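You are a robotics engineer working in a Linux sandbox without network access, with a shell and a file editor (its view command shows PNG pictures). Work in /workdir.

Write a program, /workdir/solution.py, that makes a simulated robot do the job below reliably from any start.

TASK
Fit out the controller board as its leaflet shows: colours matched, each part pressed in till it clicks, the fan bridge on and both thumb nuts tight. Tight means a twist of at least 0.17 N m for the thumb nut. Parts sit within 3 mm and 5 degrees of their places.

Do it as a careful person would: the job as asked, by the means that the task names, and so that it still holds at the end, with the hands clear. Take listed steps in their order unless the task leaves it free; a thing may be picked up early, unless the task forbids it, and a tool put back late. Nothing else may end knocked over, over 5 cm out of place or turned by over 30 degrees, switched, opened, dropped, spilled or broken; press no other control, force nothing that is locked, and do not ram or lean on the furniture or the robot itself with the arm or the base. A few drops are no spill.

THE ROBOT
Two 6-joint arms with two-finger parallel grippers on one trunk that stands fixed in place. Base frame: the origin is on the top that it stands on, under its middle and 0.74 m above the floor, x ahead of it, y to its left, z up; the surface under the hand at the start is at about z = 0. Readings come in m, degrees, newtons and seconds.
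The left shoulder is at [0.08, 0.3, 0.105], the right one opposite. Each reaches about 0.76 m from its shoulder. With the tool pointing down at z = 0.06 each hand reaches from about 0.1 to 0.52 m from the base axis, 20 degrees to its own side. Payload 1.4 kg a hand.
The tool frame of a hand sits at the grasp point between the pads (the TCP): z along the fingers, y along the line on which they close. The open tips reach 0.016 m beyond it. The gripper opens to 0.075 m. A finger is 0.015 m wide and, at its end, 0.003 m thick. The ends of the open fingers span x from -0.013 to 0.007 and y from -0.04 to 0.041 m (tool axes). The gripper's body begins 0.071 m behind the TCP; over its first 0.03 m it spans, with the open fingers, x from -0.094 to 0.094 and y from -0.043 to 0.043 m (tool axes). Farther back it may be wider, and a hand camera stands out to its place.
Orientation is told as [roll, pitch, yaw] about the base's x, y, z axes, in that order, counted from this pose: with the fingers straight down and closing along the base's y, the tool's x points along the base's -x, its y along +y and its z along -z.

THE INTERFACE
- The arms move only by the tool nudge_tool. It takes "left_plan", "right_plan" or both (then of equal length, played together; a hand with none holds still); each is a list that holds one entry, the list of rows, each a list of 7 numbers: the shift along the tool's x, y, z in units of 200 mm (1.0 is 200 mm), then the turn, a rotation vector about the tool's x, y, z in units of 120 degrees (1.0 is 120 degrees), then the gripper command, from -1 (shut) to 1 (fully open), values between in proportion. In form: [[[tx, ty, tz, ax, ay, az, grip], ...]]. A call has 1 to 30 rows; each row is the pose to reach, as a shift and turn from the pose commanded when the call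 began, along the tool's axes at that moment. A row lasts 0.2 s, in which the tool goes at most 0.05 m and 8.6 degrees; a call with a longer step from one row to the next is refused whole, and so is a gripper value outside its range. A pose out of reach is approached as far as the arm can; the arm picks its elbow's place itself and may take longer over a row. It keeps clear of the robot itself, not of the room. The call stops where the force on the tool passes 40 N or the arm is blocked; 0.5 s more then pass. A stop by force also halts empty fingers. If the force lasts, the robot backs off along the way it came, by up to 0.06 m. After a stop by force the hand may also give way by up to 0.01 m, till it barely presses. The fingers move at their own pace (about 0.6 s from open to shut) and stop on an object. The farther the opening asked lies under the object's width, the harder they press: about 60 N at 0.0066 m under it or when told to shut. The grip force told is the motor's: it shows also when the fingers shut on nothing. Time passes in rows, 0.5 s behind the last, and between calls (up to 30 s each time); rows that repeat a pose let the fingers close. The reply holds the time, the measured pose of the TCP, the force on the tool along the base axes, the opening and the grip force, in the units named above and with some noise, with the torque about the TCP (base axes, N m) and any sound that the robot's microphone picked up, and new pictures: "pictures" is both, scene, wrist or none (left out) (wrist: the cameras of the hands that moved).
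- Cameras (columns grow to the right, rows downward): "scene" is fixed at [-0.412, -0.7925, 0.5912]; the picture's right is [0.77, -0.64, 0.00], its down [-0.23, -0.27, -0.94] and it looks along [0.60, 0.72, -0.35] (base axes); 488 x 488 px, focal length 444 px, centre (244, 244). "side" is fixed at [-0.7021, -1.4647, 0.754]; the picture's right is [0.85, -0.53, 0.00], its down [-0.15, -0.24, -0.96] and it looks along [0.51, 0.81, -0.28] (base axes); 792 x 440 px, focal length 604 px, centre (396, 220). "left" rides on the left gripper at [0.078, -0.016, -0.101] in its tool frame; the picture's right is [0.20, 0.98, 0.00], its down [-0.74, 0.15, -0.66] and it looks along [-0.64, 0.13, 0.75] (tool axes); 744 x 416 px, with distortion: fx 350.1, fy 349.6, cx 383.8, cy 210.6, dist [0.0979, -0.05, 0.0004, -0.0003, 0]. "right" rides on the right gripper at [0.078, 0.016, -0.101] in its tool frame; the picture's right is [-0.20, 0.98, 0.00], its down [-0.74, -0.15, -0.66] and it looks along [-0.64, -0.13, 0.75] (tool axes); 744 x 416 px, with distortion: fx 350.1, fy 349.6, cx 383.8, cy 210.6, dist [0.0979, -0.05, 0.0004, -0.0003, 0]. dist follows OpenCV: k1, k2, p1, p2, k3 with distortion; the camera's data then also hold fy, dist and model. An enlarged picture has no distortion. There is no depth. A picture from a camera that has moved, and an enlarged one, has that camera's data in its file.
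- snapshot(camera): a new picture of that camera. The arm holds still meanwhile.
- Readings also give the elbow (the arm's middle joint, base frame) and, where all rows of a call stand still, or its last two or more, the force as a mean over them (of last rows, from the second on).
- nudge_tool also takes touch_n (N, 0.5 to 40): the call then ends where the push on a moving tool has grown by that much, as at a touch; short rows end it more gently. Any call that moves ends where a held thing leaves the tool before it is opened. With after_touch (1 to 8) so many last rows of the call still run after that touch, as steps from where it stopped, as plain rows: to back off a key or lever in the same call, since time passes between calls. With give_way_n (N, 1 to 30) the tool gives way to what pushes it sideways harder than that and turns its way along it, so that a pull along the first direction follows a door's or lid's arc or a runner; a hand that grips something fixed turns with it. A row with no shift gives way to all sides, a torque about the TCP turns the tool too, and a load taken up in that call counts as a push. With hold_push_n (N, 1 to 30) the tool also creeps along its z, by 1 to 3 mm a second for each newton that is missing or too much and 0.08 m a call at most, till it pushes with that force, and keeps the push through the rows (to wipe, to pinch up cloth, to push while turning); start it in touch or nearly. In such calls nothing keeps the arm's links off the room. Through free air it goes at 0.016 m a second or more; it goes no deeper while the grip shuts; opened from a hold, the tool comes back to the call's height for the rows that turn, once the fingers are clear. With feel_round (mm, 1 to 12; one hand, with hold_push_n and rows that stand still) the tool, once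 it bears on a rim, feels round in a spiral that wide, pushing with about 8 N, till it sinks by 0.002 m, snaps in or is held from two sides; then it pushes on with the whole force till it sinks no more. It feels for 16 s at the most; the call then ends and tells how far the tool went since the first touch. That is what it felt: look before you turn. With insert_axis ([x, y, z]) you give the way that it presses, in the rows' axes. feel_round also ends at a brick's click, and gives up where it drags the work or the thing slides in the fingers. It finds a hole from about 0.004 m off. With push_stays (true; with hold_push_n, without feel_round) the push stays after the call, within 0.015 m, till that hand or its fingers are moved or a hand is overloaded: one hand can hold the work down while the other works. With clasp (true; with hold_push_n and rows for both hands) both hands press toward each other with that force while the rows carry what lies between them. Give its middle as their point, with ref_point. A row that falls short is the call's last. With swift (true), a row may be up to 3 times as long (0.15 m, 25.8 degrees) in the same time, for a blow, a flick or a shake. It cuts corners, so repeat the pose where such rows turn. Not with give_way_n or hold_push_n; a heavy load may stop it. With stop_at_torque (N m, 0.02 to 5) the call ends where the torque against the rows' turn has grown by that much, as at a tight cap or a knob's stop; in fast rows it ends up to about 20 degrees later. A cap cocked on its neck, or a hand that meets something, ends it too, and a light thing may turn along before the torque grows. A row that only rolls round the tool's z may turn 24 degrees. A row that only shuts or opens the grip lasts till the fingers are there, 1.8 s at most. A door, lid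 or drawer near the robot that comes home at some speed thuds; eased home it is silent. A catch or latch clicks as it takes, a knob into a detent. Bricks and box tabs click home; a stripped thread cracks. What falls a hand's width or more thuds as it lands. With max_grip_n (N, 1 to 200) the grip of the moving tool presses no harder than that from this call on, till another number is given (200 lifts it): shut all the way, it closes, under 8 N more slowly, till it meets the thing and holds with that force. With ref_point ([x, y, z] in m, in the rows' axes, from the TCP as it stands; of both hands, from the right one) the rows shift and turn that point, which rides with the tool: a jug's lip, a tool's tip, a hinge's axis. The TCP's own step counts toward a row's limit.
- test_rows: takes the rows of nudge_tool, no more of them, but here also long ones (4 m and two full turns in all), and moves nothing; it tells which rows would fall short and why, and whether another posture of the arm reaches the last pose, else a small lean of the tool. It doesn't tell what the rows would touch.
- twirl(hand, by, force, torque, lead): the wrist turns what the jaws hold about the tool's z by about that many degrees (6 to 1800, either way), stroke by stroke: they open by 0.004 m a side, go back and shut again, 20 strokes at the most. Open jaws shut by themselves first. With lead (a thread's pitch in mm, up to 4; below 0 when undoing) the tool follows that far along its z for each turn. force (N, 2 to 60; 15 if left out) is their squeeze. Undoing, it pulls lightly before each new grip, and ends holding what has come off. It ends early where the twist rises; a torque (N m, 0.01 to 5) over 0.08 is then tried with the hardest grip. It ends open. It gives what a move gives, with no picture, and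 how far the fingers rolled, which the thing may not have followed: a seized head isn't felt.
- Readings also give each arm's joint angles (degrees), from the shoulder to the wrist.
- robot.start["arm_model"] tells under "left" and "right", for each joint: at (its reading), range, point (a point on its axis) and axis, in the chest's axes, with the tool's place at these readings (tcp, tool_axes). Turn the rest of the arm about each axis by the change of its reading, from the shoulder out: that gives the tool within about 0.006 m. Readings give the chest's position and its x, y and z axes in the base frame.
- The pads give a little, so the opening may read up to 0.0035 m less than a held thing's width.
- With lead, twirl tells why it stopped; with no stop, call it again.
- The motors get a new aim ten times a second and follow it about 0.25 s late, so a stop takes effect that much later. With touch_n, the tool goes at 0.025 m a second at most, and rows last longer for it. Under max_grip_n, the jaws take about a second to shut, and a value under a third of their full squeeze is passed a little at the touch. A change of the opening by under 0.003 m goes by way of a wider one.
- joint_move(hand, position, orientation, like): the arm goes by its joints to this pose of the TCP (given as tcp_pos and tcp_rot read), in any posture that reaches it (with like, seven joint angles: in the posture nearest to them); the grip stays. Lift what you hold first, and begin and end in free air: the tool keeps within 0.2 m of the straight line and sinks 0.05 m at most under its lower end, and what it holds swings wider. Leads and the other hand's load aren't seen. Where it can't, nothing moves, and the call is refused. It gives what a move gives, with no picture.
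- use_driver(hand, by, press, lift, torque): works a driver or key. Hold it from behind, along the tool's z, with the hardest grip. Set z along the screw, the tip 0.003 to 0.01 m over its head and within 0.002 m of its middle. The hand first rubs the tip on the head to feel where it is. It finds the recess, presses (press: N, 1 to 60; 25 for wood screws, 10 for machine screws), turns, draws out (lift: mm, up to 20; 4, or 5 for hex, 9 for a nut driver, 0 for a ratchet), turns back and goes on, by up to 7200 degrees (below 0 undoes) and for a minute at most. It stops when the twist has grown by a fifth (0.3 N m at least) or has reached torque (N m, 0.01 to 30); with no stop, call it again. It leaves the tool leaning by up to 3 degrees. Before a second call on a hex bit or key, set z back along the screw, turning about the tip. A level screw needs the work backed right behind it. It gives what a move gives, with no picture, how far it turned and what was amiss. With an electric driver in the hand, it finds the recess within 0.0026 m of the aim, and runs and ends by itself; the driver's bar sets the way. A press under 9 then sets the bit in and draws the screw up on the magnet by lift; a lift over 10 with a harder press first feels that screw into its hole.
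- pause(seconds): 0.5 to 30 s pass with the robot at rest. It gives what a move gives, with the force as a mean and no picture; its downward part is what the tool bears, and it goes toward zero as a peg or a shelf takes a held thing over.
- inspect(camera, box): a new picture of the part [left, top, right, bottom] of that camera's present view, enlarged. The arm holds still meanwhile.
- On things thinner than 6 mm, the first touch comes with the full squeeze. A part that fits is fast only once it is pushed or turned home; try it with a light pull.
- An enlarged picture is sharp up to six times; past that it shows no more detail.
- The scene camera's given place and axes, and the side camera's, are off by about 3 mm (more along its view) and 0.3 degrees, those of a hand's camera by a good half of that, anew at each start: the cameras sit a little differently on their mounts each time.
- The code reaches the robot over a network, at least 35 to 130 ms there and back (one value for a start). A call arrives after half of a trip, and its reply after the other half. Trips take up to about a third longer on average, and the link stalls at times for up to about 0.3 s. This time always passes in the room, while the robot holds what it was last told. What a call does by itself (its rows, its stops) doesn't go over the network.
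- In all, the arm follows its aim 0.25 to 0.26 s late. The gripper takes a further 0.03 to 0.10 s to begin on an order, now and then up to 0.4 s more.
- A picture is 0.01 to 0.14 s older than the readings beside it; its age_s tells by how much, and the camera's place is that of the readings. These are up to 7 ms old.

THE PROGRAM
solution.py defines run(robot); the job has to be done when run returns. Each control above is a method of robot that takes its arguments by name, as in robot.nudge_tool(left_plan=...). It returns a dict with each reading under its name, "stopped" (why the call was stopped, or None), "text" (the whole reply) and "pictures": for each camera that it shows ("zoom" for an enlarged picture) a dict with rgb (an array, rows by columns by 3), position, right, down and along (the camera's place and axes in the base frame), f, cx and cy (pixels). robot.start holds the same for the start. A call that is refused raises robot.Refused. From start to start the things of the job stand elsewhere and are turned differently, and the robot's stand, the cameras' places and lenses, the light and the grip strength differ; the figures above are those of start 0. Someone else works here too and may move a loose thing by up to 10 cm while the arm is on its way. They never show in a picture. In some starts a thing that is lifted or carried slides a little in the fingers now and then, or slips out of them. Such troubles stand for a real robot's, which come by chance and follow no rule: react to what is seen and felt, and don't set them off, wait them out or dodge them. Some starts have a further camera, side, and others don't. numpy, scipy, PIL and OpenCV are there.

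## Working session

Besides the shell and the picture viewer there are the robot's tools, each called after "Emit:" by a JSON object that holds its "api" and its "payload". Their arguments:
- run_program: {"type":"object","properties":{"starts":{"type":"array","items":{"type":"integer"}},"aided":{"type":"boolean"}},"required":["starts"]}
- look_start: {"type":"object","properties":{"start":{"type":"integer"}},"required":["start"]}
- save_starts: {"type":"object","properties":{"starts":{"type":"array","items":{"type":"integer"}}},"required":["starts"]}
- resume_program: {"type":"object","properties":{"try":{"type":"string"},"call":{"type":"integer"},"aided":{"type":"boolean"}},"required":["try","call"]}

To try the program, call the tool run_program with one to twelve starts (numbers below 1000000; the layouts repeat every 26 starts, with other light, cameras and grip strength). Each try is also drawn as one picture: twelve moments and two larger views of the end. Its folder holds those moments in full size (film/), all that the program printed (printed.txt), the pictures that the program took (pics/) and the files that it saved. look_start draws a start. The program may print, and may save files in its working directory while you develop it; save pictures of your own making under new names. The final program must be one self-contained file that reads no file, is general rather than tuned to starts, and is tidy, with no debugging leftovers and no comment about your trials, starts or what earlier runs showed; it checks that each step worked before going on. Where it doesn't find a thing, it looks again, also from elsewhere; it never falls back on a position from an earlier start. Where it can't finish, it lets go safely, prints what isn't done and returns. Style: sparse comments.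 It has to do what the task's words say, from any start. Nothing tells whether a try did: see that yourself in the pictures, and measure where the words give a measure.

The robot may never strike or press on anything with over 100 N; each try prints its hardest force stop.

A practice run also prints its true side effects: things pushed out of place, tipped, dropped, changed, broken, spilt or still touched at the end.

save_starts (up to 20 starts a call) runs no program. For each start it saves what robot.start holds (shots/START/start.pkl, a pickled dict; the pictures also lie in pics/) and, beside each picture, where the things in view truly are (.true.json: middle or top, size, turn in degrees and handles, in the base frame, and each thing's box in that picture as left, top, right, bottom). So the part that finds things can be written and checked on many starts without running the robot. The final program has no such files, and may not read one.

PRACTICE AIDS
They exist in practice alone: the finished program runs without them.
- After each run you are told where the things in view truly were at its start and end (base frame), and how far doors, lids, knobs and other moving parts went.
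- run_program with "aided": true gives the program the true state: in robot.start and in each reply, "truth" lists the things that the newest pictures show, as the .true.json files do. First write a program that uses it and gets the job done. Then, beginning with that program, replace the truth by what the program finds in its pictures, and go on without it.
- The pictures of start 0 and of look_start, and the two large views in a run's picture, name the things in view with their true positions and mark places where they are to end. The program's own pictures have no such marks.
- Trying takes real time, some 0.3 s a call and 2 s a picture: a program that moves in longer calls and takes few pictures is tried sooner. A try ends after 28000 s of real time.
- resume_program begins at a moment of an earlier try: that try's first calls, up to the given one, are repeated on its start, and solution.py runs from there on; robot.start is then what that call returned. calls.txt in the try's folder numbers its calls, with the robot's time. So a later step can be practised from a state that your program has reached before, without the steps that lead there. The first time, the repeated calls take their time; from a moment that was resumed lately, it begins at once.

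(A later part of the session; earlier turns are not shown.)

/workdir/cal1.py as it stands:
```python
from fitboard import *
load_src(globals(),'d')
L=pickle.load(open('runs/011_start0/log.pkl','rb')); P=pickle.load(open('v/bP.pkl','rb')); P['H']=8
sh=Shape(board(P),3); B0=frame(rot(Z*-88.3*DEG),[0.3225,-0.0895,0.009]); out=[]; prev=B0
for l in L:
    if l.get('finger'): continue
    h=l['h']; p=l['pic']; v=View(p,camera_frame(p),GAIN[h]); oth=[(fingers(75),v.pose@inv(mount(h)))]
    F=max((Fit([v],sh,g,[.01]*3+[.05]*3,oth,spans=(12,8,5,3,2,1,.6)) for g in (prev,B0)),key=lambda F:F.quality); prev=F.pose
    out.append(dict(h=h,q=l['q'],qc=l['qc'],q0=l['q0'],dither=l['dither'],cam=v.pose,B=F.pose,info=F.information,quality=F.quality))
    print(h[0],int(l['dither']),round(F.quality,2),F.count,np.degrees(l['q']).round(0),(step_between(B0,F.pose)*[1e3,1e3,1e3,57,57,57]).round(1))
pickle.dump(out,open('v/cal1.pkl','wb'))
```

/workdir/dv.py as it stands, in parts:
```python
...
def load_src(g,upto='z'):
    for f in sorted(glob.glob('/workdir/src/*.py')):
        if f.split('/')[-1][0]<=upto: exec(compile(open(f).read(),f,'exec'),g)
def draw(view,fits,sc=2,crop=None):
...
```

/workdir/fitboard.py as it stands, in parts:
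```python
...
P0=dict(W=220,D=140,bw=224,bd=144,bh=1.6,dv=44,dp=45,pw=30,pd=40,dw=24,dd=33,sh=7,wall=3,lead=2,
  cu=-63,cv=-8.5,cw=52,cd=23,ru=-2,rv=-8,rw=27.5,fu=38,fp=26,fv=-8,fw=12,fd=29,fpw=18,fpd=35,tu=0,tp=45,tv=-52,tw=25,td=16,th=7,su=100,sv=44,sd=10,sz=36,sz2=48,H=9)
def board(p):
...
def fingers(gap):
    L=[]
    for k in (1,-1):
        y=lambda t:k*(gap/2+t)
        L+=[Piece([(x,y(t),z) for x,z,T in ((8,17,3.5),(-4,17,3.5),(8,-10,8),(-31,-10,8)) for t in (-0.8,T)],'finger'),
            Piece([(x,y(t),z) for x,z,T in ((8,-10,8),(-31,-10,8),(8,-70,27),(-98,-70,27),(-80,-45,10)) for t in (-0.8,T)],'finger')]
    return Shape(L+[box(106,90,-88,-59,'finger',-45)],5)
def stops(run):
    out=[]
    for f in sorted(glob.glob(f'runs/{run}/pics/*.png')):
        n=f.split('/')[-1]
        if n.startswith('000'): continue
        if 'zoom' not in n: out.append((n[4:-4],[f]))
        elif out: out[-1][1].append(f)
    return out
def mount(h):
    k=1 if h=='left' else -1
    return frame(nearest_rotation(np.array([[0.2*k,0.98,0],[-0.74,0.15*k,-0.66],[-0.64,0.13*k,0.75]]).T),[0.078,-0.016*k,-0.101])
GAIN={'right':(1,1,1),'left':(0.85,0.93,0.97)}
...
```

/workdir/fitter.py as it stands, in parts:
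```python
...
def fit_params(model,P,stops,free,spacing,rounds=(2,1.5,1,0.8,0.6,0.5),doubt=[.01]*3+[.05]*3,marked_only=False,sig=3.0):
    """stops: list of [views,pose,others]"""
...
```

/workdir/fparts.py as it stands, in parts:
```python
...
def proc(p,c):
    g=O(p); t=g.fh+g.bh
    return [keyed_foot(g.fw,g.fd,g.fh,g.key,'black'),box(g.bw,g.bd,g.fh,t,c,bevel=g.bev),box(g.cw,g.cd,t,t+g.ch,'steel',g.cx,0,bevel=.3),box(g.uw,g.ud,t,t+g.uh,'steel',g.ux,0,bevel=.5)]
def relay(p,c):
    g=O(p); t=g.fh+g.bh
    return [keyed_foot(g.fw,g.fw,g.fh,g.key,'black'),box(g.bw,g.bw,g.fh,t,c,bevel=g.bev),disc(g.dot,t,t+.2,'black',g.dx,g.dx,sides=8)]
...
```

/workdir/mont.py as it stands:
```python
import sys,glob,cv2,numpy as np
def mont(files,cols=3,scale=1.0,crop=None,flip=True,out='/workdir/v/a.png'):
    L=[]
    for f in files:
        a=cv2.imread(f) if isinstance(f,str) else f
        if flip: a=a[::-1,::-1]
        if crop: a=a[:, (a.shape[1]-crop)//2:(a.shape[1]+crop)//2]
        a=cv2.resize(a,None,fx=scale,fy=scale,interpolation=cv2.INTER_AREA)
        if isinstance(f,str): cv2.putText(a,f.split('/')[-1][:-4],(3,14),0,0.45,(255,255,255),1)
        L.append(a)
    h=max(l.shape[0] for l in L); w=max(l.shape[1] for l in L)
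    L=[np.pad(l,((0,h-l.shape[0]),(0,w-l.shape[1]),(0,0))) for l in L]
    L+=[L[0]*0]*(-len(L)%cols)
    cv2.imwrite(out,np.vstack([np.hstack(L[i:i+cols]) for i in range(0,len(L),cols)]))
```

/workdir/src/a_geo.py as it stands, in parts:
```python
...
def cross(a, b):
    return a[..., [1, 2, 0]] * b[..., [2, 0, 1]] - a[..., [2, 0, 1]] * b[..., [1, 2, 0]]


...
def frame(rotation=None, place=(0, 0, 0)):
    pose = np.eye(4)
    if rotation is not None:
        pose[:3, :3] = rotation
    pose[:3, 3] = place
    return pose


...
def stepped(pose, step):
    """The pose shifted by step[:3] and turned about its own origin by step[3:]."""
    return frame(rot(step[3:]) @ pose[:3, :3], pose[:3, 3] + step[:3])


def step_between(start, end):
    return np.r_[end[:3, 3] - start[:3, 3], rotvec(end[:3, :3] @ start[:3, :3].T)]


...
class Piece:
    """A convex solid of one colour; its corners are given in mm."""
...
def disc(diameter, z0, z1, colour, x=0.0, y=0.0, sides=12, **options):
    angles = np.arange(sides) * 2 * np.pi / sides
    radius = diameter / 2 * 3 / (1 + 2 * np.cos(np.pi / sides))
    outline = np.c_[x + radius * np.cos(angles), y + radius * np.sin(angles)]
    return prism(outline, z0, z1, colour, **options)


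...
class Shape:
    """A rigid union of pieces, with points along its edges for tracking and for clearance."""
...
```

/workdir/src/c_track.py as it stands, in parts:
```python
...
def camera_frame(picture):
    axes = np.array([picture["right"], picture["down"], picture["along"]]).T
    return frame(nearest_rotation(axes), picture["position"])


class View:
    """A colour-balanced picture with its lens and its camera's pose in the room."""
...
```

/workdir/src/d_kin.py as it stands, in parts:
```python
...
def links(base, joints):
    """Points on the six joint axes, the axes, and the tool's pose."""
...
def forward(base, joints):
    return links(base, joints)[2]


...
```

```bash
cd /workdir; cat > cal2.py <<'E'
from fitboard import *
load_src(globals(),'d')
D=pickle.load(open('v/cal1.pkl','rb'))
B0=frame(rot(Z*-88.3*DEG),[0.3225,-0.0895,0.009])
def torque(base,q):
    pts,ax,T=links(base,q)
    coms=[( (pts[1]+pts[2])/2,1.4,1),((pts[2]+pts[3])/2,1.0,2),((pts[3]+pts[4])/2,.45,3),(pts[4]+T[:3,2]*.02,.4,4),(pts[4]+T[:3,2]*.075+T[:3,0]*.01,.6,5)]
    return np.array([sum(ax[j]@np.cross(c-pts[j],[0,0,-9.8*m]) for c,m,k in coms if k>=j) for j in range(6)])
for h in('left','right'):
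  base=np.array([0.06,0.3 if h=='left' else -.3,0]); d=[x for x in D if x['h']==h and x['quality']>0.55]
  for x in d: x['tau']=torque(base,x['q']); x['rel']=inv(x['cam'])@x['B']; x['M']=inv(forward(base,x['q']))@x['cam']; x['s']=np.sign(x['qc']-x['q'])
  print(h,(np.mean([x['M'] for x in d],0)[:3]*1e3).round(1).tolist())
  N=dict(B=4,off=5,mt=3,mr=3,sag=5,base=2,back=6,gain=6,link=4)
  def res(p,use,show=False):
    g={k:np.zeros(n) for k,n in N.items()}; i=0
    for k in use: g[k]=p[i:i+N[k]]; i+=N[k]
    B=stepped(B0,np.r_[g['B'][:3]*MM,0,0,g['B'][3]*DEG]); out=[]
    global UPPER_ARM,FOREARM,WRIST_LINK
    UPPER_ARM=.264+g['link'][0]*MM; FOREARM=np.array([.245+g['link'][1]*MM,.06]); WRIST_LINK=.074+g['link'][2]*MM
    for x in d:
        q=x['q']+DEG*(np.r_[0,g['off']]+np.r_[0,g['sag']]*x['tau']+g['back']*x['s']+g['gain']*(x['q']-np.array([0,20,80,70,90,0])*DEG))
        C=frame(rot(np.r_[g['base'],0]*DEG),base)@forward(0*base,q)@x['M']@frame(rot(g['mr']*DEG),g['mt']*MM)
        out.append(step_between(B,C@x['rel'])*[1e3,1e3,1e3,57.3*4,57.3*4,57.3*4])
    UPPER_ARM=.264;FOREARM=np.array([.245,.06]);WRIST_LINK=.074
    if show: print('  rms',(np.sqrt((np.array(out)**2).mean(0))/[1,1,1,4,4,4]).round(2),{k:g[k].round(2).tolist() for k in use})
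    return np.r_[np.ravel(out),p*0.05]
  for use in (['B'],['B','off'],['B','off','mt','mr'],['B','off','mt','mr','sag'],['B','off','mt','mr','sag','back'],['B','off','mt','mr','sag','gain'],['B','off','mt','mr','sag','base','link']):
    r=least_squares(res,np.zeros(sum(N[k] for k in use)),args=(use,)); res(r.x,use,True)
E
python cal2.py
```

```text
left [[203.1, -738.6, -642.8, 77.5], [979.2, 153.0, 133.5, -15.8], [-0.3, -656.6, 754.3, -101.1]]
  rms [4.34 4.68 3.21 2.31 0.96 0.22] {'B': [3.38, 2.12, 2.42, -3.8]}
  rms [2.38 3.07 1.2  0.18 0.23 0.16] {'B': [13.6, -8.81, 7.12, -1.21], 'off': [0.3, -0.31, -2.25, -0.29, -2.77]}
  rms [1.29 1.42 0.95 0.16 0.2  0.16] {'B': [13.38, -8.49, 10.43, -1.43], 'off': [-0.06, -0.35, -1.83, -0.28, 4.58], 'mt': [-14.29, 3.09, 1.48], 'mr': [-0.06, 4.65, -5.39]}
  rms [0.98 1.29 0.68 0.2  0.19 0.16] {'B': [11.26, -5.33, 10.89, -1.49], 'off': [-1.81, 2.27, -2.16, -0.26, 1.23], 'mt': [-6.96, 2.87, 1.58], 'mr': [0.02, 2.42, -2.82], 'sag': [0.11, -0.31, 0.6, 0.57, -0.15]}
  rms [0.87 1.27 0.66 0.19 0.19 0.14] {'B': [11.59, -5.51, 10.99, -1.47], 'off': [-1.8, 2.1, -2.07, -0.26, 0.9], 'mt': [-6.25, 2.7, 1.9], 'mr': [0.03, 2.2, -2.56], 'sag': [0.11, -0.31, 0.63, 0.68, -0.58], 'back': [-0.07, -0.02, 0.01, -0.01, 0.01, -0.04]}
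  rms [0.82 0.74 0.59 0.16 0.18 0.18] {'B': [17.13, -4.42, 9.67, -0.81], 'off': [0.21, 0.33, -2.17, -0.23, 0.11], 'mt': [-5.04, 3.28, 1.05], 'mr': [-0.08, 1.7, -1.98], 'sag': [-0.08, 0.02, -0.69, -1.73, -0.43], 'gain': [-0.68, -0.15, -1.25, -1.5, -1.27, 0.0]}
  rms [0.72 0.52 0.33 0.1  0.14 0.14] {'B': [7.03, -3.46, 1.54, -1.4], 'off': [0.36, 0.2, -3.24, 0.19, -1.63], 'mt': [-1.83, 3.15, 1.12], 'mr': [0.15, 0.71, -0.82], 'sag': [0.05, 0.06, 0.43, 1.43, 0.57], 'base': [-0.1, -0.76], 'link': [-6.39, -6.6, -1.22, 0.0]}
right [[-202.6, -738.5, -643.1, 77.5], [979.3, -152.8, -133.0, 16.1], [0.0, -656.7, 754.1, -100.5]]
  rms [4.68 5.38 2.33 1.23 1.42 0.14] {'B': [-0.02, -1.28, 7.4, 0.6]}
  rms [2.68 2.78 1.06 0.2  0.23 0.13] {'B': [-7.64, -10.69, 7.07, -1.62], 'off': [-0.49, 0.45, 1.77, 0.51, 2.35]}
  rms [1.39 1.29 1.1  0.17 0.21 0.13] {'B': [-8.09, -11.33, 10.97, -1.67], 'off': [-0.8, 0.33, 2.24, 0.57, 0.93], 'mt': [3.19, 3.48, 0.3], 'mr': [-0.06, -0.84, 1.21]}
  rms [1.11 1.09 0.8  0.18 0.23 0.12] {'B': [-9.56, -12.51, 10.99, -1.67], 'off': [-1.8, 2.06, 2.09, 0.57, 1.32], 'mt': [2.29, 3.65, 0.05], 'mr': [0.02, -0.59, 0.9], 'sag': [0.1, -0.26, 0.69, 0.18, 2.11]}
  rms [1.06 1.05 0.74 0.18 0.23 0.11] {'B': [-9.58, -12.61, 11.92, -1.68], 'off': [-1.8, 2.2, 2.25, 0.58, 1.47], 'mt': [1.99, 3.82, -0.09], 'mr': [0.02, -0.5, 0.79], 'sag': [0.1, -0.32, 0.72, 0.16, 1.48], 'back': [-0.04, -0.07, -0.03, 0.03, -0.0, 0.0]}
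  rms [0.61 0.85 0.61 0.19 0.2  0.16] {'B': [-8.31, -13.03, 12.92, -1.89], 'off': [-0.59, 1.25, 2.32, 0.57, 2.47], 'mt': [-0.14, 4.38, -1.01], 'mr': [0.02, 0.17, 0.03], 'sag': [-0.08, -0.07, -0.12, 0.36, -0.54], 'gain': [-0.34, 0.14, -1.19, -1.28, 0.1, -0.05]}
  rms [0.47 0.67 0.3  0.1  0.1  0.12] {'B': [-13.26, -13.78, 7.65, -1.7], 'off': [0.35, 0.31, 1.66, 0.32, 2.33], 'mt': [0.23, 3.74, -0.32], 'mr': [0.14, 0.02, 0.17], 'sag': [0.03, -0.01, 0.68, 1.44, -0.11], 'base': [0.29, -0.92], 'link': [-5.75, -5.95, -2.28, 0.0]}
```

```bash
cd /workdir
cat > fb3.py <<'E'
from fitboard import *
from fitter import fit_params
P=pickle.load(open('v/bP.pkl','rb')); P={k:v*46/45 for k,v in P.items()}; P['H']=8;P['bh']=2
S=[]
for h,fs,pose in pickle.load(open('v/bstops.pkl','rb')):
    V=[View(p,camera_frame(p),GAIN[h]) for p in map(loadpic,fs)]
    oth=[(fingers(75),V[0].pose@inv(mount(h)))]
    S.append([V,Fit(V[:1],Shape(board(P),3),pose,[.01]*3+[.05]*3,oth,spans=(6,4,2,1)).pose,oth])
P=fit_params(board,P,S,[k for k in P0 if k not in('dp',)],2.5,rounds=(2,1.5,1,0.8,0.6,0.5,0.5))
pickle.dump(P,open('v/bP.pkl','wb'))
E
python fb3.py | tail -2; sed -i "s/; P\['H'\]=8//" cal1.py; python cal1.py > /dev/null; python cal2.py
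```

```text
0.5 0.825 0.01
W=224.13(0.09), D=144.14(0.07), bw=231.69(0.11), bd=151.61(0.10), bh=2.98(0.08), dv=44.00(0.03), pw=31.22(0.04), pd=41.38(0.06), dw=23.74(0.04), dd=33.79(0.05), sh=6.89(0.04), wall=2.60(0.02), lead=1.13(0.04), cu=-66.03(0.04), cv=-7.99(0.04), cw=51.72(0.07), cd=21.85(0.05), ru=-4.00(0.03), rv=-8.05(0.04), rw=27.85(0.03), fu=37.99(0.03), fp=28.00(0.02), fv=-8.02(0.04), fw=11.76(0.04), fd=29.77(0.07), fpw=19.19(0.05), fpd=36.28(0.08), tu=-0.00(0.04), tp=45.99(0.03), tv=-52.06(0.04), tw=25.82(0.05), td=16.84(0.04), th=6.84(0.08), su=102.00(0.06), sv=43.97(0.09), sd=10.80(0.11), sz=38.25(0.13), sz2=48.53(0.24), H=8.00(3.00)
left [[203.1, -738.6, -642.8, 77.5], [979.2, 153.0, 133.5, -15.8], [-0.3, -656.6, 754.3, -101.1]]
  rms [4.32 3.64 3.07 2.32 0.98 0.22] {'B': [5.18, -0.56, -2.4, -3.8]}
  rms [1.09 0.97 0.76 0.17 0.21 0.15] {'B': [16.39, -13.1, -0.42, -1.35], 'off': [0.62, -0.06, -2.86, -0.27, -2.63]}
  rms [0.86 0.71 0.67 0.16 0.2  0.16] {'B': [15.69, -12.03, 2.2, -1.48], 'off': [0.45, 0.01, -2.74, -0.24, 0.26], 'mt': [-5.16, 1.44, -1.41], 'mr': [-0.05, 1.8, -2.09]}
  rms [0.84 0.7  0.63 0.14 0.17 0.15] {'B': [15.07, -11.13, 1.04, -1.49], 'off': [-0.26, 1.04, -2.94, -0.24, -0.08], 'mt': [-4.43, 0.63, -0.29], 'mr': [0.03, 1.59, -1.81], 'sag': [0.04, -0.11, 0.36, 0.77, -0.0]}
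  rms [0.74 0.63 0.58 0.14 0.17 0.13] {'B': [15.35, -11.23, 1.17, -1.48], 'off': [-0.31, 0.96, -2.84, -0.24, -0.24], 'mt': [-4.0, 0.48, 0.01], 'mr': [0.04, 1.47, -1.67], 'sag': [0.05, -0.13, 0.38, 0.85, -0.48], 'back': [-0.06, -0.02, 0.03, 0.01, 0.0, -0.04]}
  rms [0.85 0.66 0.63 0.14 0.17 0.15] {'B': [16.95, -10.96, 1.09, -1.31], 'off': [-0.45, 1.2, -2.86, -0.23, 0.03], 'mt': [-4.64, 0.7, -0.32], 'mr': [-0.03, 1.64, -1.88], 'sag': [0.1, -0.21, 0.33, -0.5, 1.5], 'gain': [-0.2, -0.48, 0.06, -0.01, -0.68, 0.04]}
  rms [0.74 0.52 0.32 0.1  0.14 0.13] {'B': [12.85, -11.83, -0.08, -1.41], 'off': [0.19, 0.25, -2.9, 0.18, -1.05], 'mt': [-2.85, 0.24, 0.3], 'mr': [0.14, 1.09, -1.25], 'sag': [0.06, -0.0, 0.48, 1.41, 0.35], 'base': [-0.07, -0.75], 'link': [-0.85, -0.43, 0.23, 0.0]}
right [[-202.6, -738.5, -643.1, 77.5], [979.3, -152.8, -133.0, 16.1], [0.0, -656.7, 754.1, -100.5]]
  rms [3.06 4.06 2.31 1.23 1.42 0.14] {'B': [1.62, -0.23, 2.5, 0.6]}
  rms [1.37 1.1  0.57 0.21 0.23 0.13] {'B': [-4.24, -8.25, 2.08, -1.49], 'off': [0.03, -0.08, 1.75, 0.51, 2.21]}
  rms [0.66 0.85 0.62 0.17 0.21 0.13] {'B': [-6.07, -9.6, 7.25, -1.65], 'off': [-0.28, -0.02, 2.04, 0.56, 0.57], 'mt': [3.68, 2.35, -3.46], 'mr': [-0.05, -1.07, 1.46]}
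  rms [0.57 0.79 0.5  0.18 0.19 0.12] {'B': [-6.34, -9.83, 6.66, -1.66], 'off': [-0.57, 0.7, 1.97, 0.56, 1.06], 'mt': [2.65, 2.01, -3.02], 'mr': [-0.01, -0.76, 1.09], 'sag': [0.03, -0.13, 0.51, 0.15, 2.65]}
  rms [0.57 0.7  0.46 0.17 0.19 0.11] {'B': [-6.37, -9.93, 7.14, -1.66], 'off': [-0.58, 0.84, 2.04, 0.57, 0.92], 'mt': [2.93, 2.14, -3.17], 'mr': [-0.01, -0.85, 1.18], 'sag': [0.03, -0.17, 0.51, 0.15, 2.09], 'back': [-0.05, -0.05, -0.03, 0.0, 0.0, -0.01]}
  rms [0.59 0.75 0.49 0.18 0.18 0.12] {'B': [-5.9, -9.94, 6.04, -1.72], 'off': [-1.77, 1.49, 1.75, 0.56, 1.14], 'mt': [2.46, 2.19, -3.22], 'mr': [0.01, -0.71, 1.03], 'sag': [0.2, -0.26, 0.67, 0.42, 1.32], 'gain': [-0.09, -1.27, 0.05, 0.19, 0.15, -0.02]}
  rms [0.48 0.69 0.31 0.1  0.09 0.12] {'B': [-7.77, -9.5, 5.68, -1.71], 'off': [0.36, -0.01, 1.99, 0.33, 2.2], 'mt': [0.31, 0.8, -1.07], 'mr': [0.14, -0.07, 0.27], 'sag': [0.03, -0.02, 0.69, 1.45, 0.02], 'base': [0.29, -0.93], 'link': [-0.03, 0.01, -0.64, 0.0]}
```

```bash
cd /workdir
python -c "
from dv import *
from mont import mont
L=[l for l in pickle.load(open('runs/011_start0/log.pkl','rb')) if l.get('finger')]
print([l['gap'] for l in L])
mont([l['pic']['rgb'][...,::-1] for l in L],3,0.8)
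"
```

```text
[0.0748, 0.0381, 0.0191, 0.008, 0.0752, 0.0379, 0.019, 0.0078]
```

View /workdir/v/a.png

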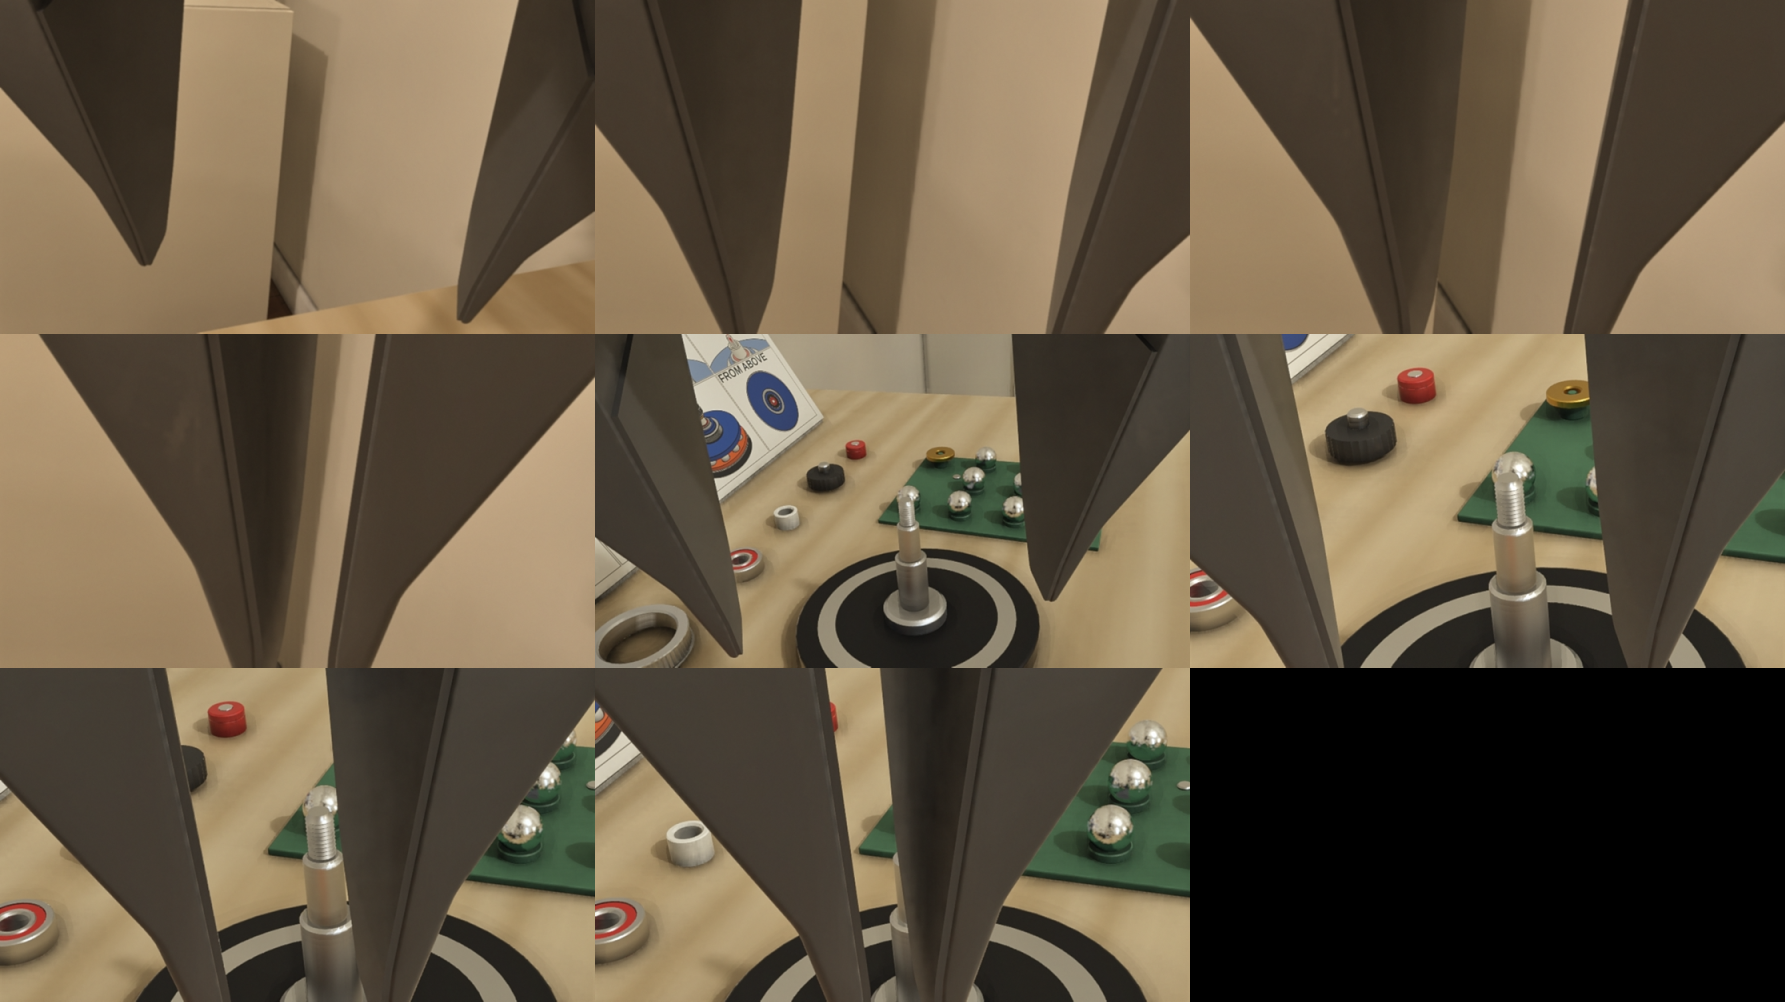

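```bash
cd /workdir; cat > ffing.py <<'E'
from fitboard import *
from fitter import fit_params
def fing(p):
    g=type('o',(),p); L=[]
    for k in (1,-1):
        sec=lambda z,x0,t:[(x,k*(37.5+y),z) for x,y in ((7,0),(7,t),(x0,0),(x0,t*.3))]
        L+=[Piece(sec(16,g.xa,g.t0)+sec(g.z1,g.xb,g.t1),'finger'),Piece(sec(g.z1,g.xb,g.t1)+sec(-40,g.xc,g.t2),'finger')]
    return L
P=dict(xa=-3,t0=2.5,z1=-10,xb=-28,t1=7,xc=-62,t2=18)
S=[]; BG=(Shape([box(3000,3000,300,330,'wood',traced=False)],5000),np.eye(4))
def tv(p,h,cam,gain):
    v=View(p,mount(h)@inv(cam)@camera_frame(p),gain); return v
cur=None
V=[]
for l in pickle.load(open('runs/011_start0/log.pkl','rb')):
    if l.get('finger') and l['gap']>.07:
        load_src(globals(),'d'); T=forward(np.array([.06,.3 if l['h']=='left' else -.3,0]),l['q']); S.append([[View(l['pic'],inv(T)@camera_frame(l['pic']),GAIN[l['h']])],np.eye(4),[]])
for h,fs in stops('006_start0')[:10]:
    ps=list(map(loadpic,fs)); T=camera_frame(ps[0])@inv(mount(h))
    S.append([[View(p,inv(T)@camera_frame(p),GAIN[h]) for p in ps[1:]],np.eye(4),[]])
S=S[:5]
P=fit_params(fing,P,S,list(P),1.,rounds=(4,3,2,2,1.5,1,1,.7,.5),doubt=[.002]*3+[.002]*3,sig=5)
for s in S: print(step_between(np.eye(4),s[1])*[1e3,1e3,1e3,57,57,57],s[3].quality)
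mont([draw(s[0][j],[s[3]],1.2) for s,j in ((S[0],0),(S[1],0),(S[2],2),(S[3],2))],2)
sh=Shape(fing(P),1.5); E=[]
for s in range(28):
    st=pickle.load(open(f'shots/{s}/start.pkl','rb'))
    for h in('left','right'):
        p=st['pictures'][h]; T=frame(Rotation.from_euler('xyz',st[h+'_tcp_rot'],degrees=True).as_matrix()@DOWN,st[h+'_tcp_pos'])
        g=np.array(PALETTE['wood'])/np.median(p['rgb'][:200].reshape(-1,3),0)
        F=Fit([View(p,inv(T)@camera_frame(p),g)],sh,np.eye(4),[.002]*3+[.002]*3,spans=(4,3,2,1,.6)); E.append(np.r_[F.pose[:3,3]*1e3,F.quality,p['f']])
E=np.array(E); print(E[:8]); print(E[::2].mean(0),E[1::2].mean(0),E.std(0))
E
python ffing.py | tail -18
```

```text
1 0.5 6.01
0.7 0.509 3.63
0.5 0.512 1.62
xa=-6.43(0.35), t0=1.26(0.15), z1=-10.08(0.30), xb=-26.96(0.30), t1=5.67(0.15), xc=-48.50(2.05), t2=17.63(0.25)
[ 0.28 -1.59 -0.78 -0.15 -0.08  0.08] 0.6144114411441143
[ 0.52  0.85  1.58  0.13 -0.04 -0.04] 0.5518518518518518
[ 1.13  0.64 -0.04 -0.02 -0.07  0.03] 0.4763749031758327
[ 0.85  0.52  0.43 -0.03 -0.08  0.03] 0.44470046082949316
[ 0.84  0.62  0.01 -0.01 -0.04  0.04] 0.4744186046511628
[[  0.32  -1.07  -1.63   0.49 350.1 ]
 [  0.05   0.64   0.41   0.51 350.1 ]
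 [ -0.18   0.55  -1.79   0.51 350.1 ]
 [ -1.05  -0.21   1.06   0.55 350.1 ]
 [  1.04   1.03  -1.51   0.53 350.1 ]
 [  1.68   1.03  -1.12   0.52 350.1 ]
 [  0.79   0.78  -2.32   0.51 350.1 ]
 [  3.5   -3.06  -2.63   0.51 350.1 ]]
[  1.21  -0.04  -1.77   0.51 350.1 ] [  0.71   0.34  -1.26   0.5  350.1 ] [1.17 1.19 1.35 0.04 0.  ]
```

View /workdir/v/a.png

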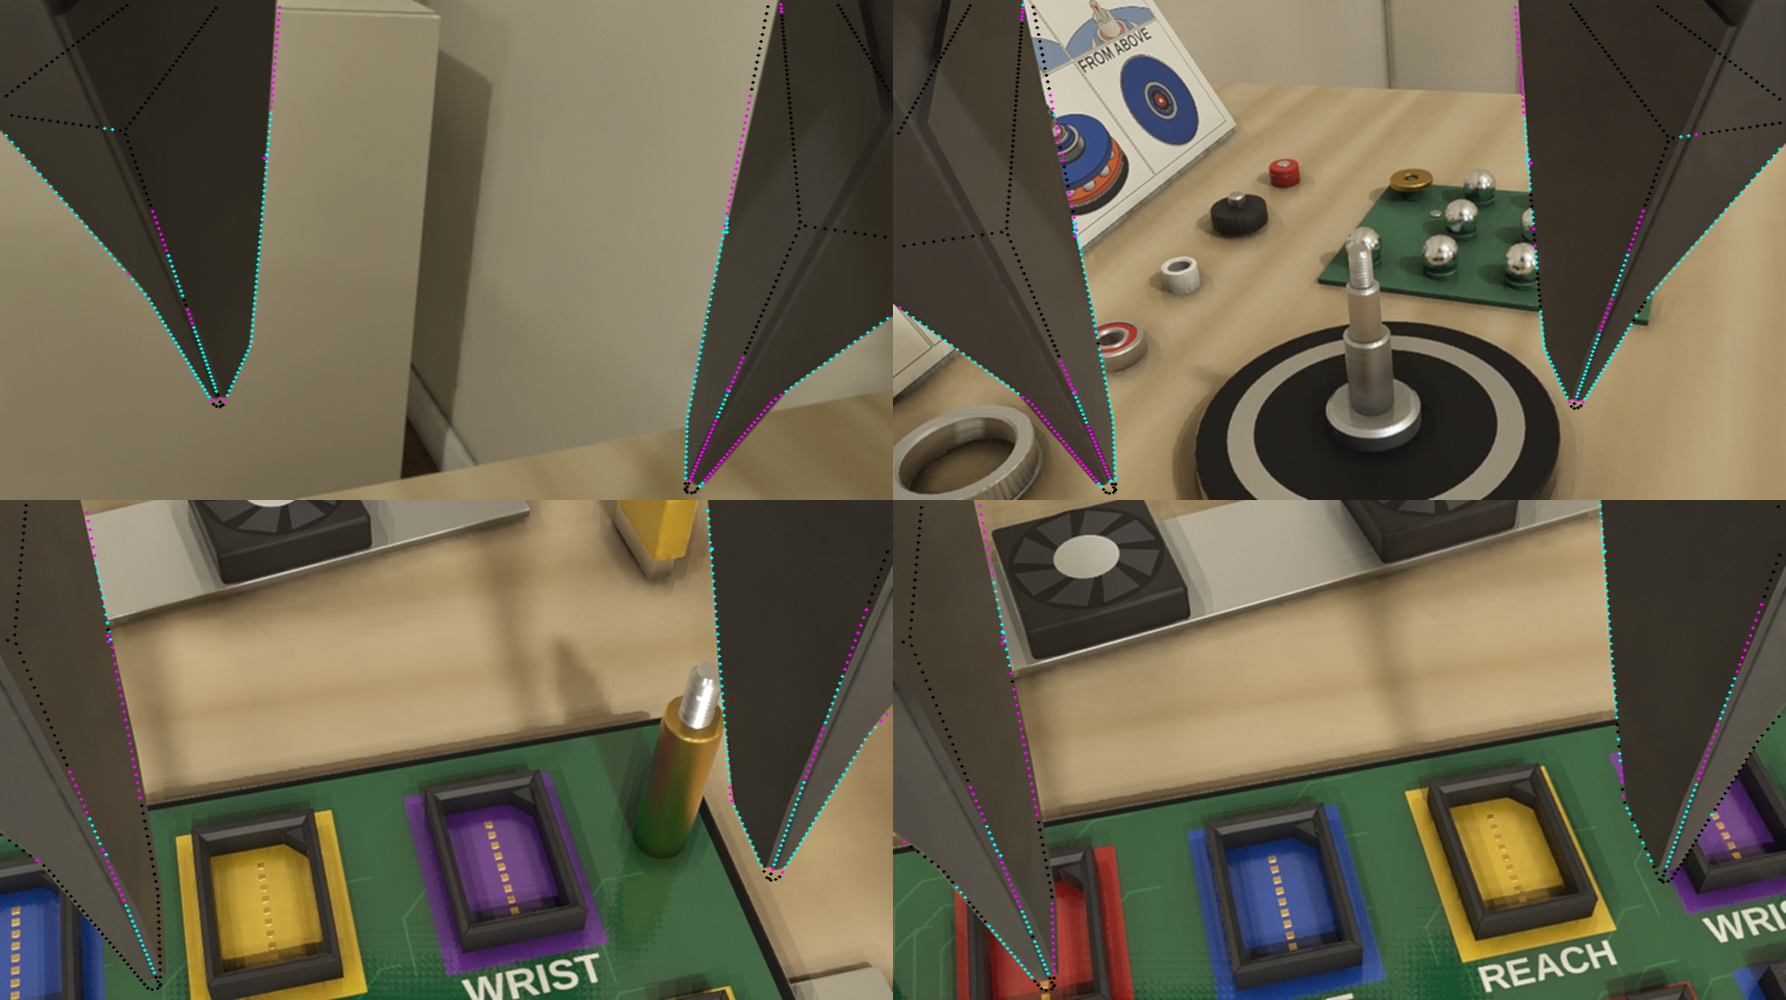

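```bash
cd /workdir; python - <<'E'
s=open('ffing.py').read()
a=s.index('def fing'); b=s.index('S=[];')
s=s[:a]+'''def fing(p):
    g=type('o',(),p); L=[]
    for k in (1,-1):
        sec=lambda z,x0,t,i,j:[(x,k*(37.5+y),z) for x,y in ((7,i),(7,t),(x0,j),(x0,j+1))]
        L+=[Piece(sec(g.z0,g.xa,g.t0,0,0)+sec(g.z1,g.xb,g.t1,g.i1,g.j1),'finger'),Piece(sec(g.z1,g.xb,g.t1,g.i1,g.j1)+sec(-28,g.xc,g.t2,g.i2,g.j2),'finger')]
    return L
P=dict(z0=15.5,xa=-6,t0=1.8,z1=-10,xb=-27,t1=6,xc=-46,t2=13,i1=1,j1=1,i2=3,j2=3)
'''+s[b:]
s=s.replace("list(P),1.,","[k for k in P],1.,").replace("sig=5","sig=3")
open('ffing.py','w').write(s)
E
python ffing.py | tail -16
```

```text
0.5 0.581 0.43
z0=13.84(0.39), xa=-4.73(0.36), t0=2.91(0.16), z1=-10.38(0.54), xb=-24.55(0.44), t1=7.00(0.16), xc=-41.29(0.86), t2=13.67(0.26), i1=1.67(0.14), j1=0.19(0.17), i2=2.83(0.13), j2=1.63(0.21)
[-1.34 -1.53  1.33 -0.03 -0.07  0.07] 0.6613236814891416
[-1.12  0.77  3.77 -0.08  0.02 -0.01] 0.6059979317476732
[-0.79  0.35  2.92  0.16  0.07  0.04] 0.5401953418482345
[-1.69  0.33  2.36  0.28  0.03 -0.06] 0.6149691358024691
[-0.99  0.37  2.66 -0.04  0.07  0.  ] 0.4814814814814814
[[ -1.55  -0.79   0.7    0.56 350.1 ]
 [ -1.98   0.36   3.06   0.56 350.1 ]
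 [ -1.97   0.75   0.37   0.57 350.1 ]
 [ -3.05  -0.5    3.83   0.59 350.1 ]
 [ -0.82   1.28   0.77   0.59 350.1 ]
 [ -0.21   0.9    1.16   0.56 350.1 ]
 [ -1.16   1.17   0.37   0.57 350.1 ]
 [  1.77  -3.18  -0.48   0.56 350.1 ]]
[ -0.62   0.21   0.55   0.58 350.1 ] [ -1.15   0.15   1.03   0.55 350.1 ] [1.22 1.2  1.56 0.05 0.  ]
```

View /workdir/v/a.png

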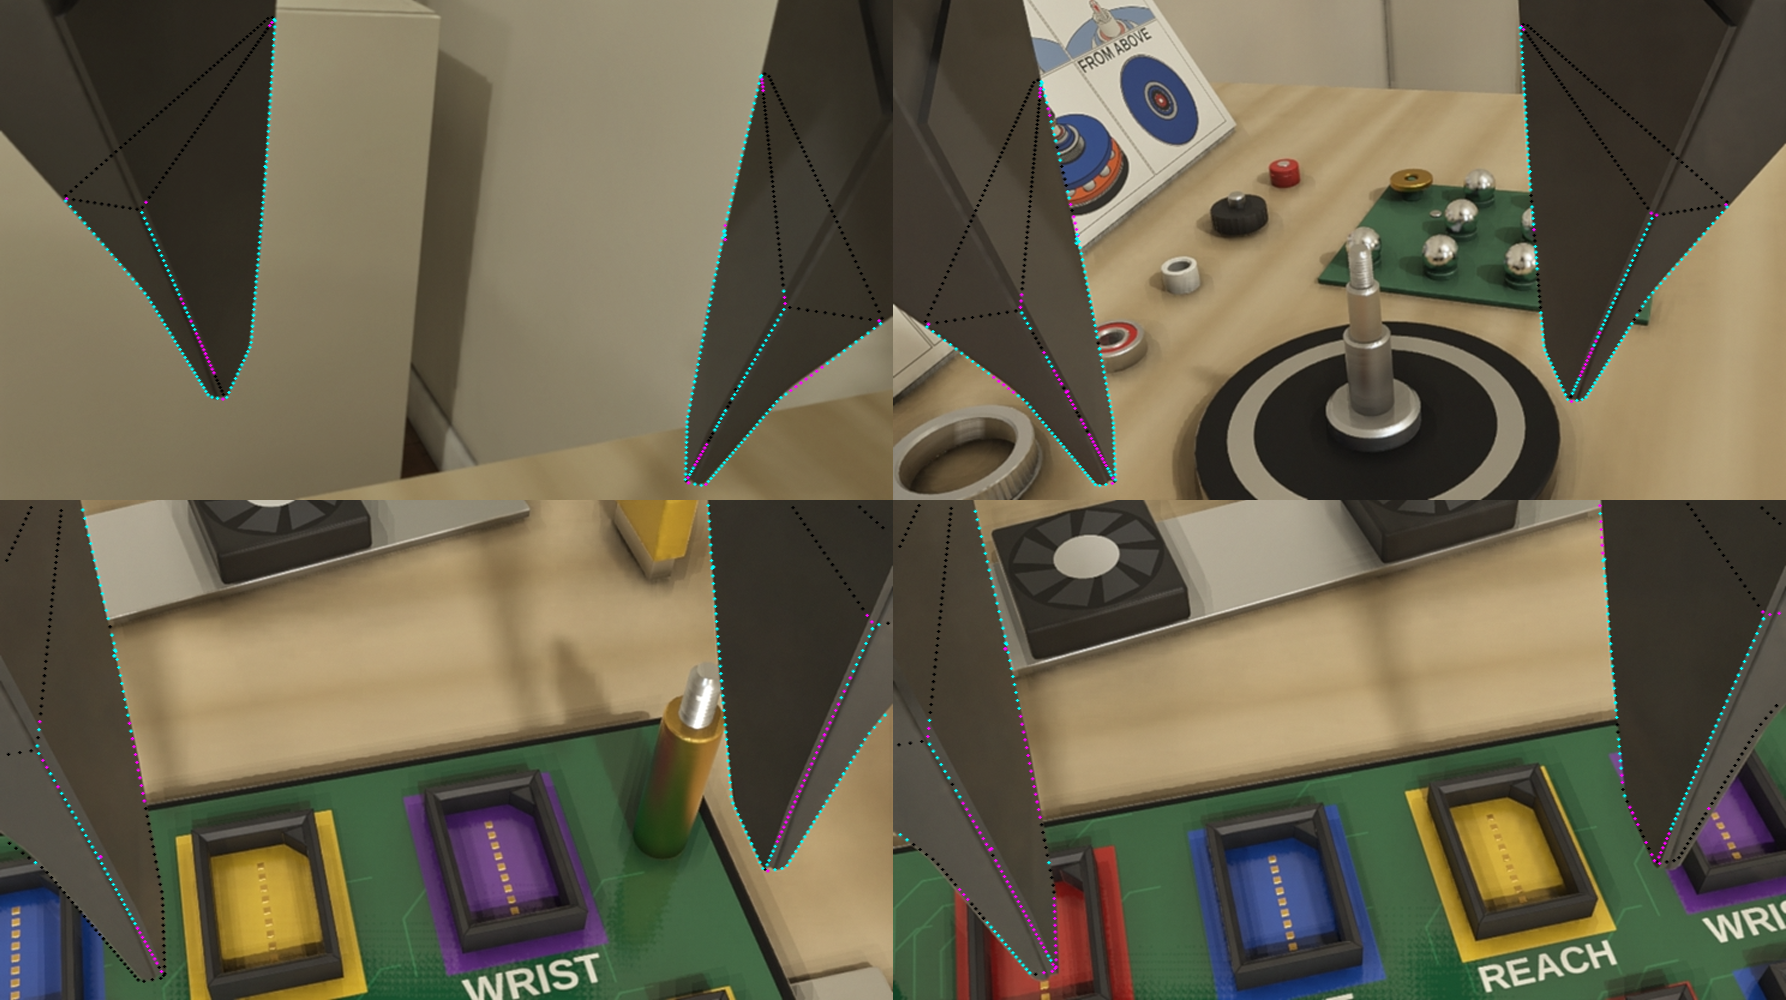

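```bash
cd /workdir
cat > fb4.py <<'E'
from fitboard import *
from fitter import fit_params
P=pickle.load(open('v/bP.pkl','rb')); P.update(H=9,tabw=20,tabd=22,tabh=2.5,scr=9,scrh=3,scru=126,cu2=102,cv2=-55,cd2=8,ch2=9)
def b2(p):
    g=type('o',(),p); L=board(p)
    for k in(-1,1): L+=[box(g.tabw,g.tabd,-g.H,-g.H+g.tabh,'steel',k*(115.8+g.tabw/2)),disc(g.scr,-g.H+g.tabh,-g.H+g.tabh+g.scrh,'steel',k*g.scru),disc(g.cd2,0,g.ch2,'black',k*g.cu2,g.cv2),disc(g.cd2*.8,g.ch2,g.ch2+.1,'steel',k*g.cu2,g.cv2)]
    return L
L=[l for l in pickle.load(open('runs/011_start0/log.pkl','rb')) if not l.get('finger')]; D=pickle.load(open('v/cal1.pkl','rb')); S=[]
for l,d in list(zip(L,D))[::4]:
    v=View(l['pic'],d['cam'],GAIN[l['h']]); S.append([[v],d['B'],[(fingers(75),v.pose@inv(mount(l['h'])))]])
for h,fs,pose in pickle.load(open('v/bstops.pkl','rb'))[:5]:
    V=[View(p,camera_frame(p),GAIN[h]) for p in map(loadpic,fs)]; oth=[(fingers(75),V[0].pose@inv(mount(h)))]
    S.append([V,Fit(V[:1],Shape(board(P),3),pose,[.01]*3+[.05]*3,oth,spans=(6,4,2,1)).pose,oth])
P=fit_params(b2,P,S,'H tabw tabd tabh scr scrh scru cu2 cv2 cd2 ch2'.split(),2,rounds=(3,2,2,1.5,1,0.8))
mont([draw(S[i][0][j],[S[i][3]],1.2) for i,j in ((2,0),(8,0),(-2,1),(-4,2))],2)
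E
python fb4.py | tail -1
```

```text
H=10.92(0.15), tabw=21.97(0.11), tabd=23.59(0.14), tabh=1.38(0.22), scr=7.43(2.04), scrh=1.23(0.89), scru=128.19(1.23), cu2=102.03(0.07), cv2=-55.99(0.06), cd2=8.00(0.10), ch2=7.55(0.12)
```

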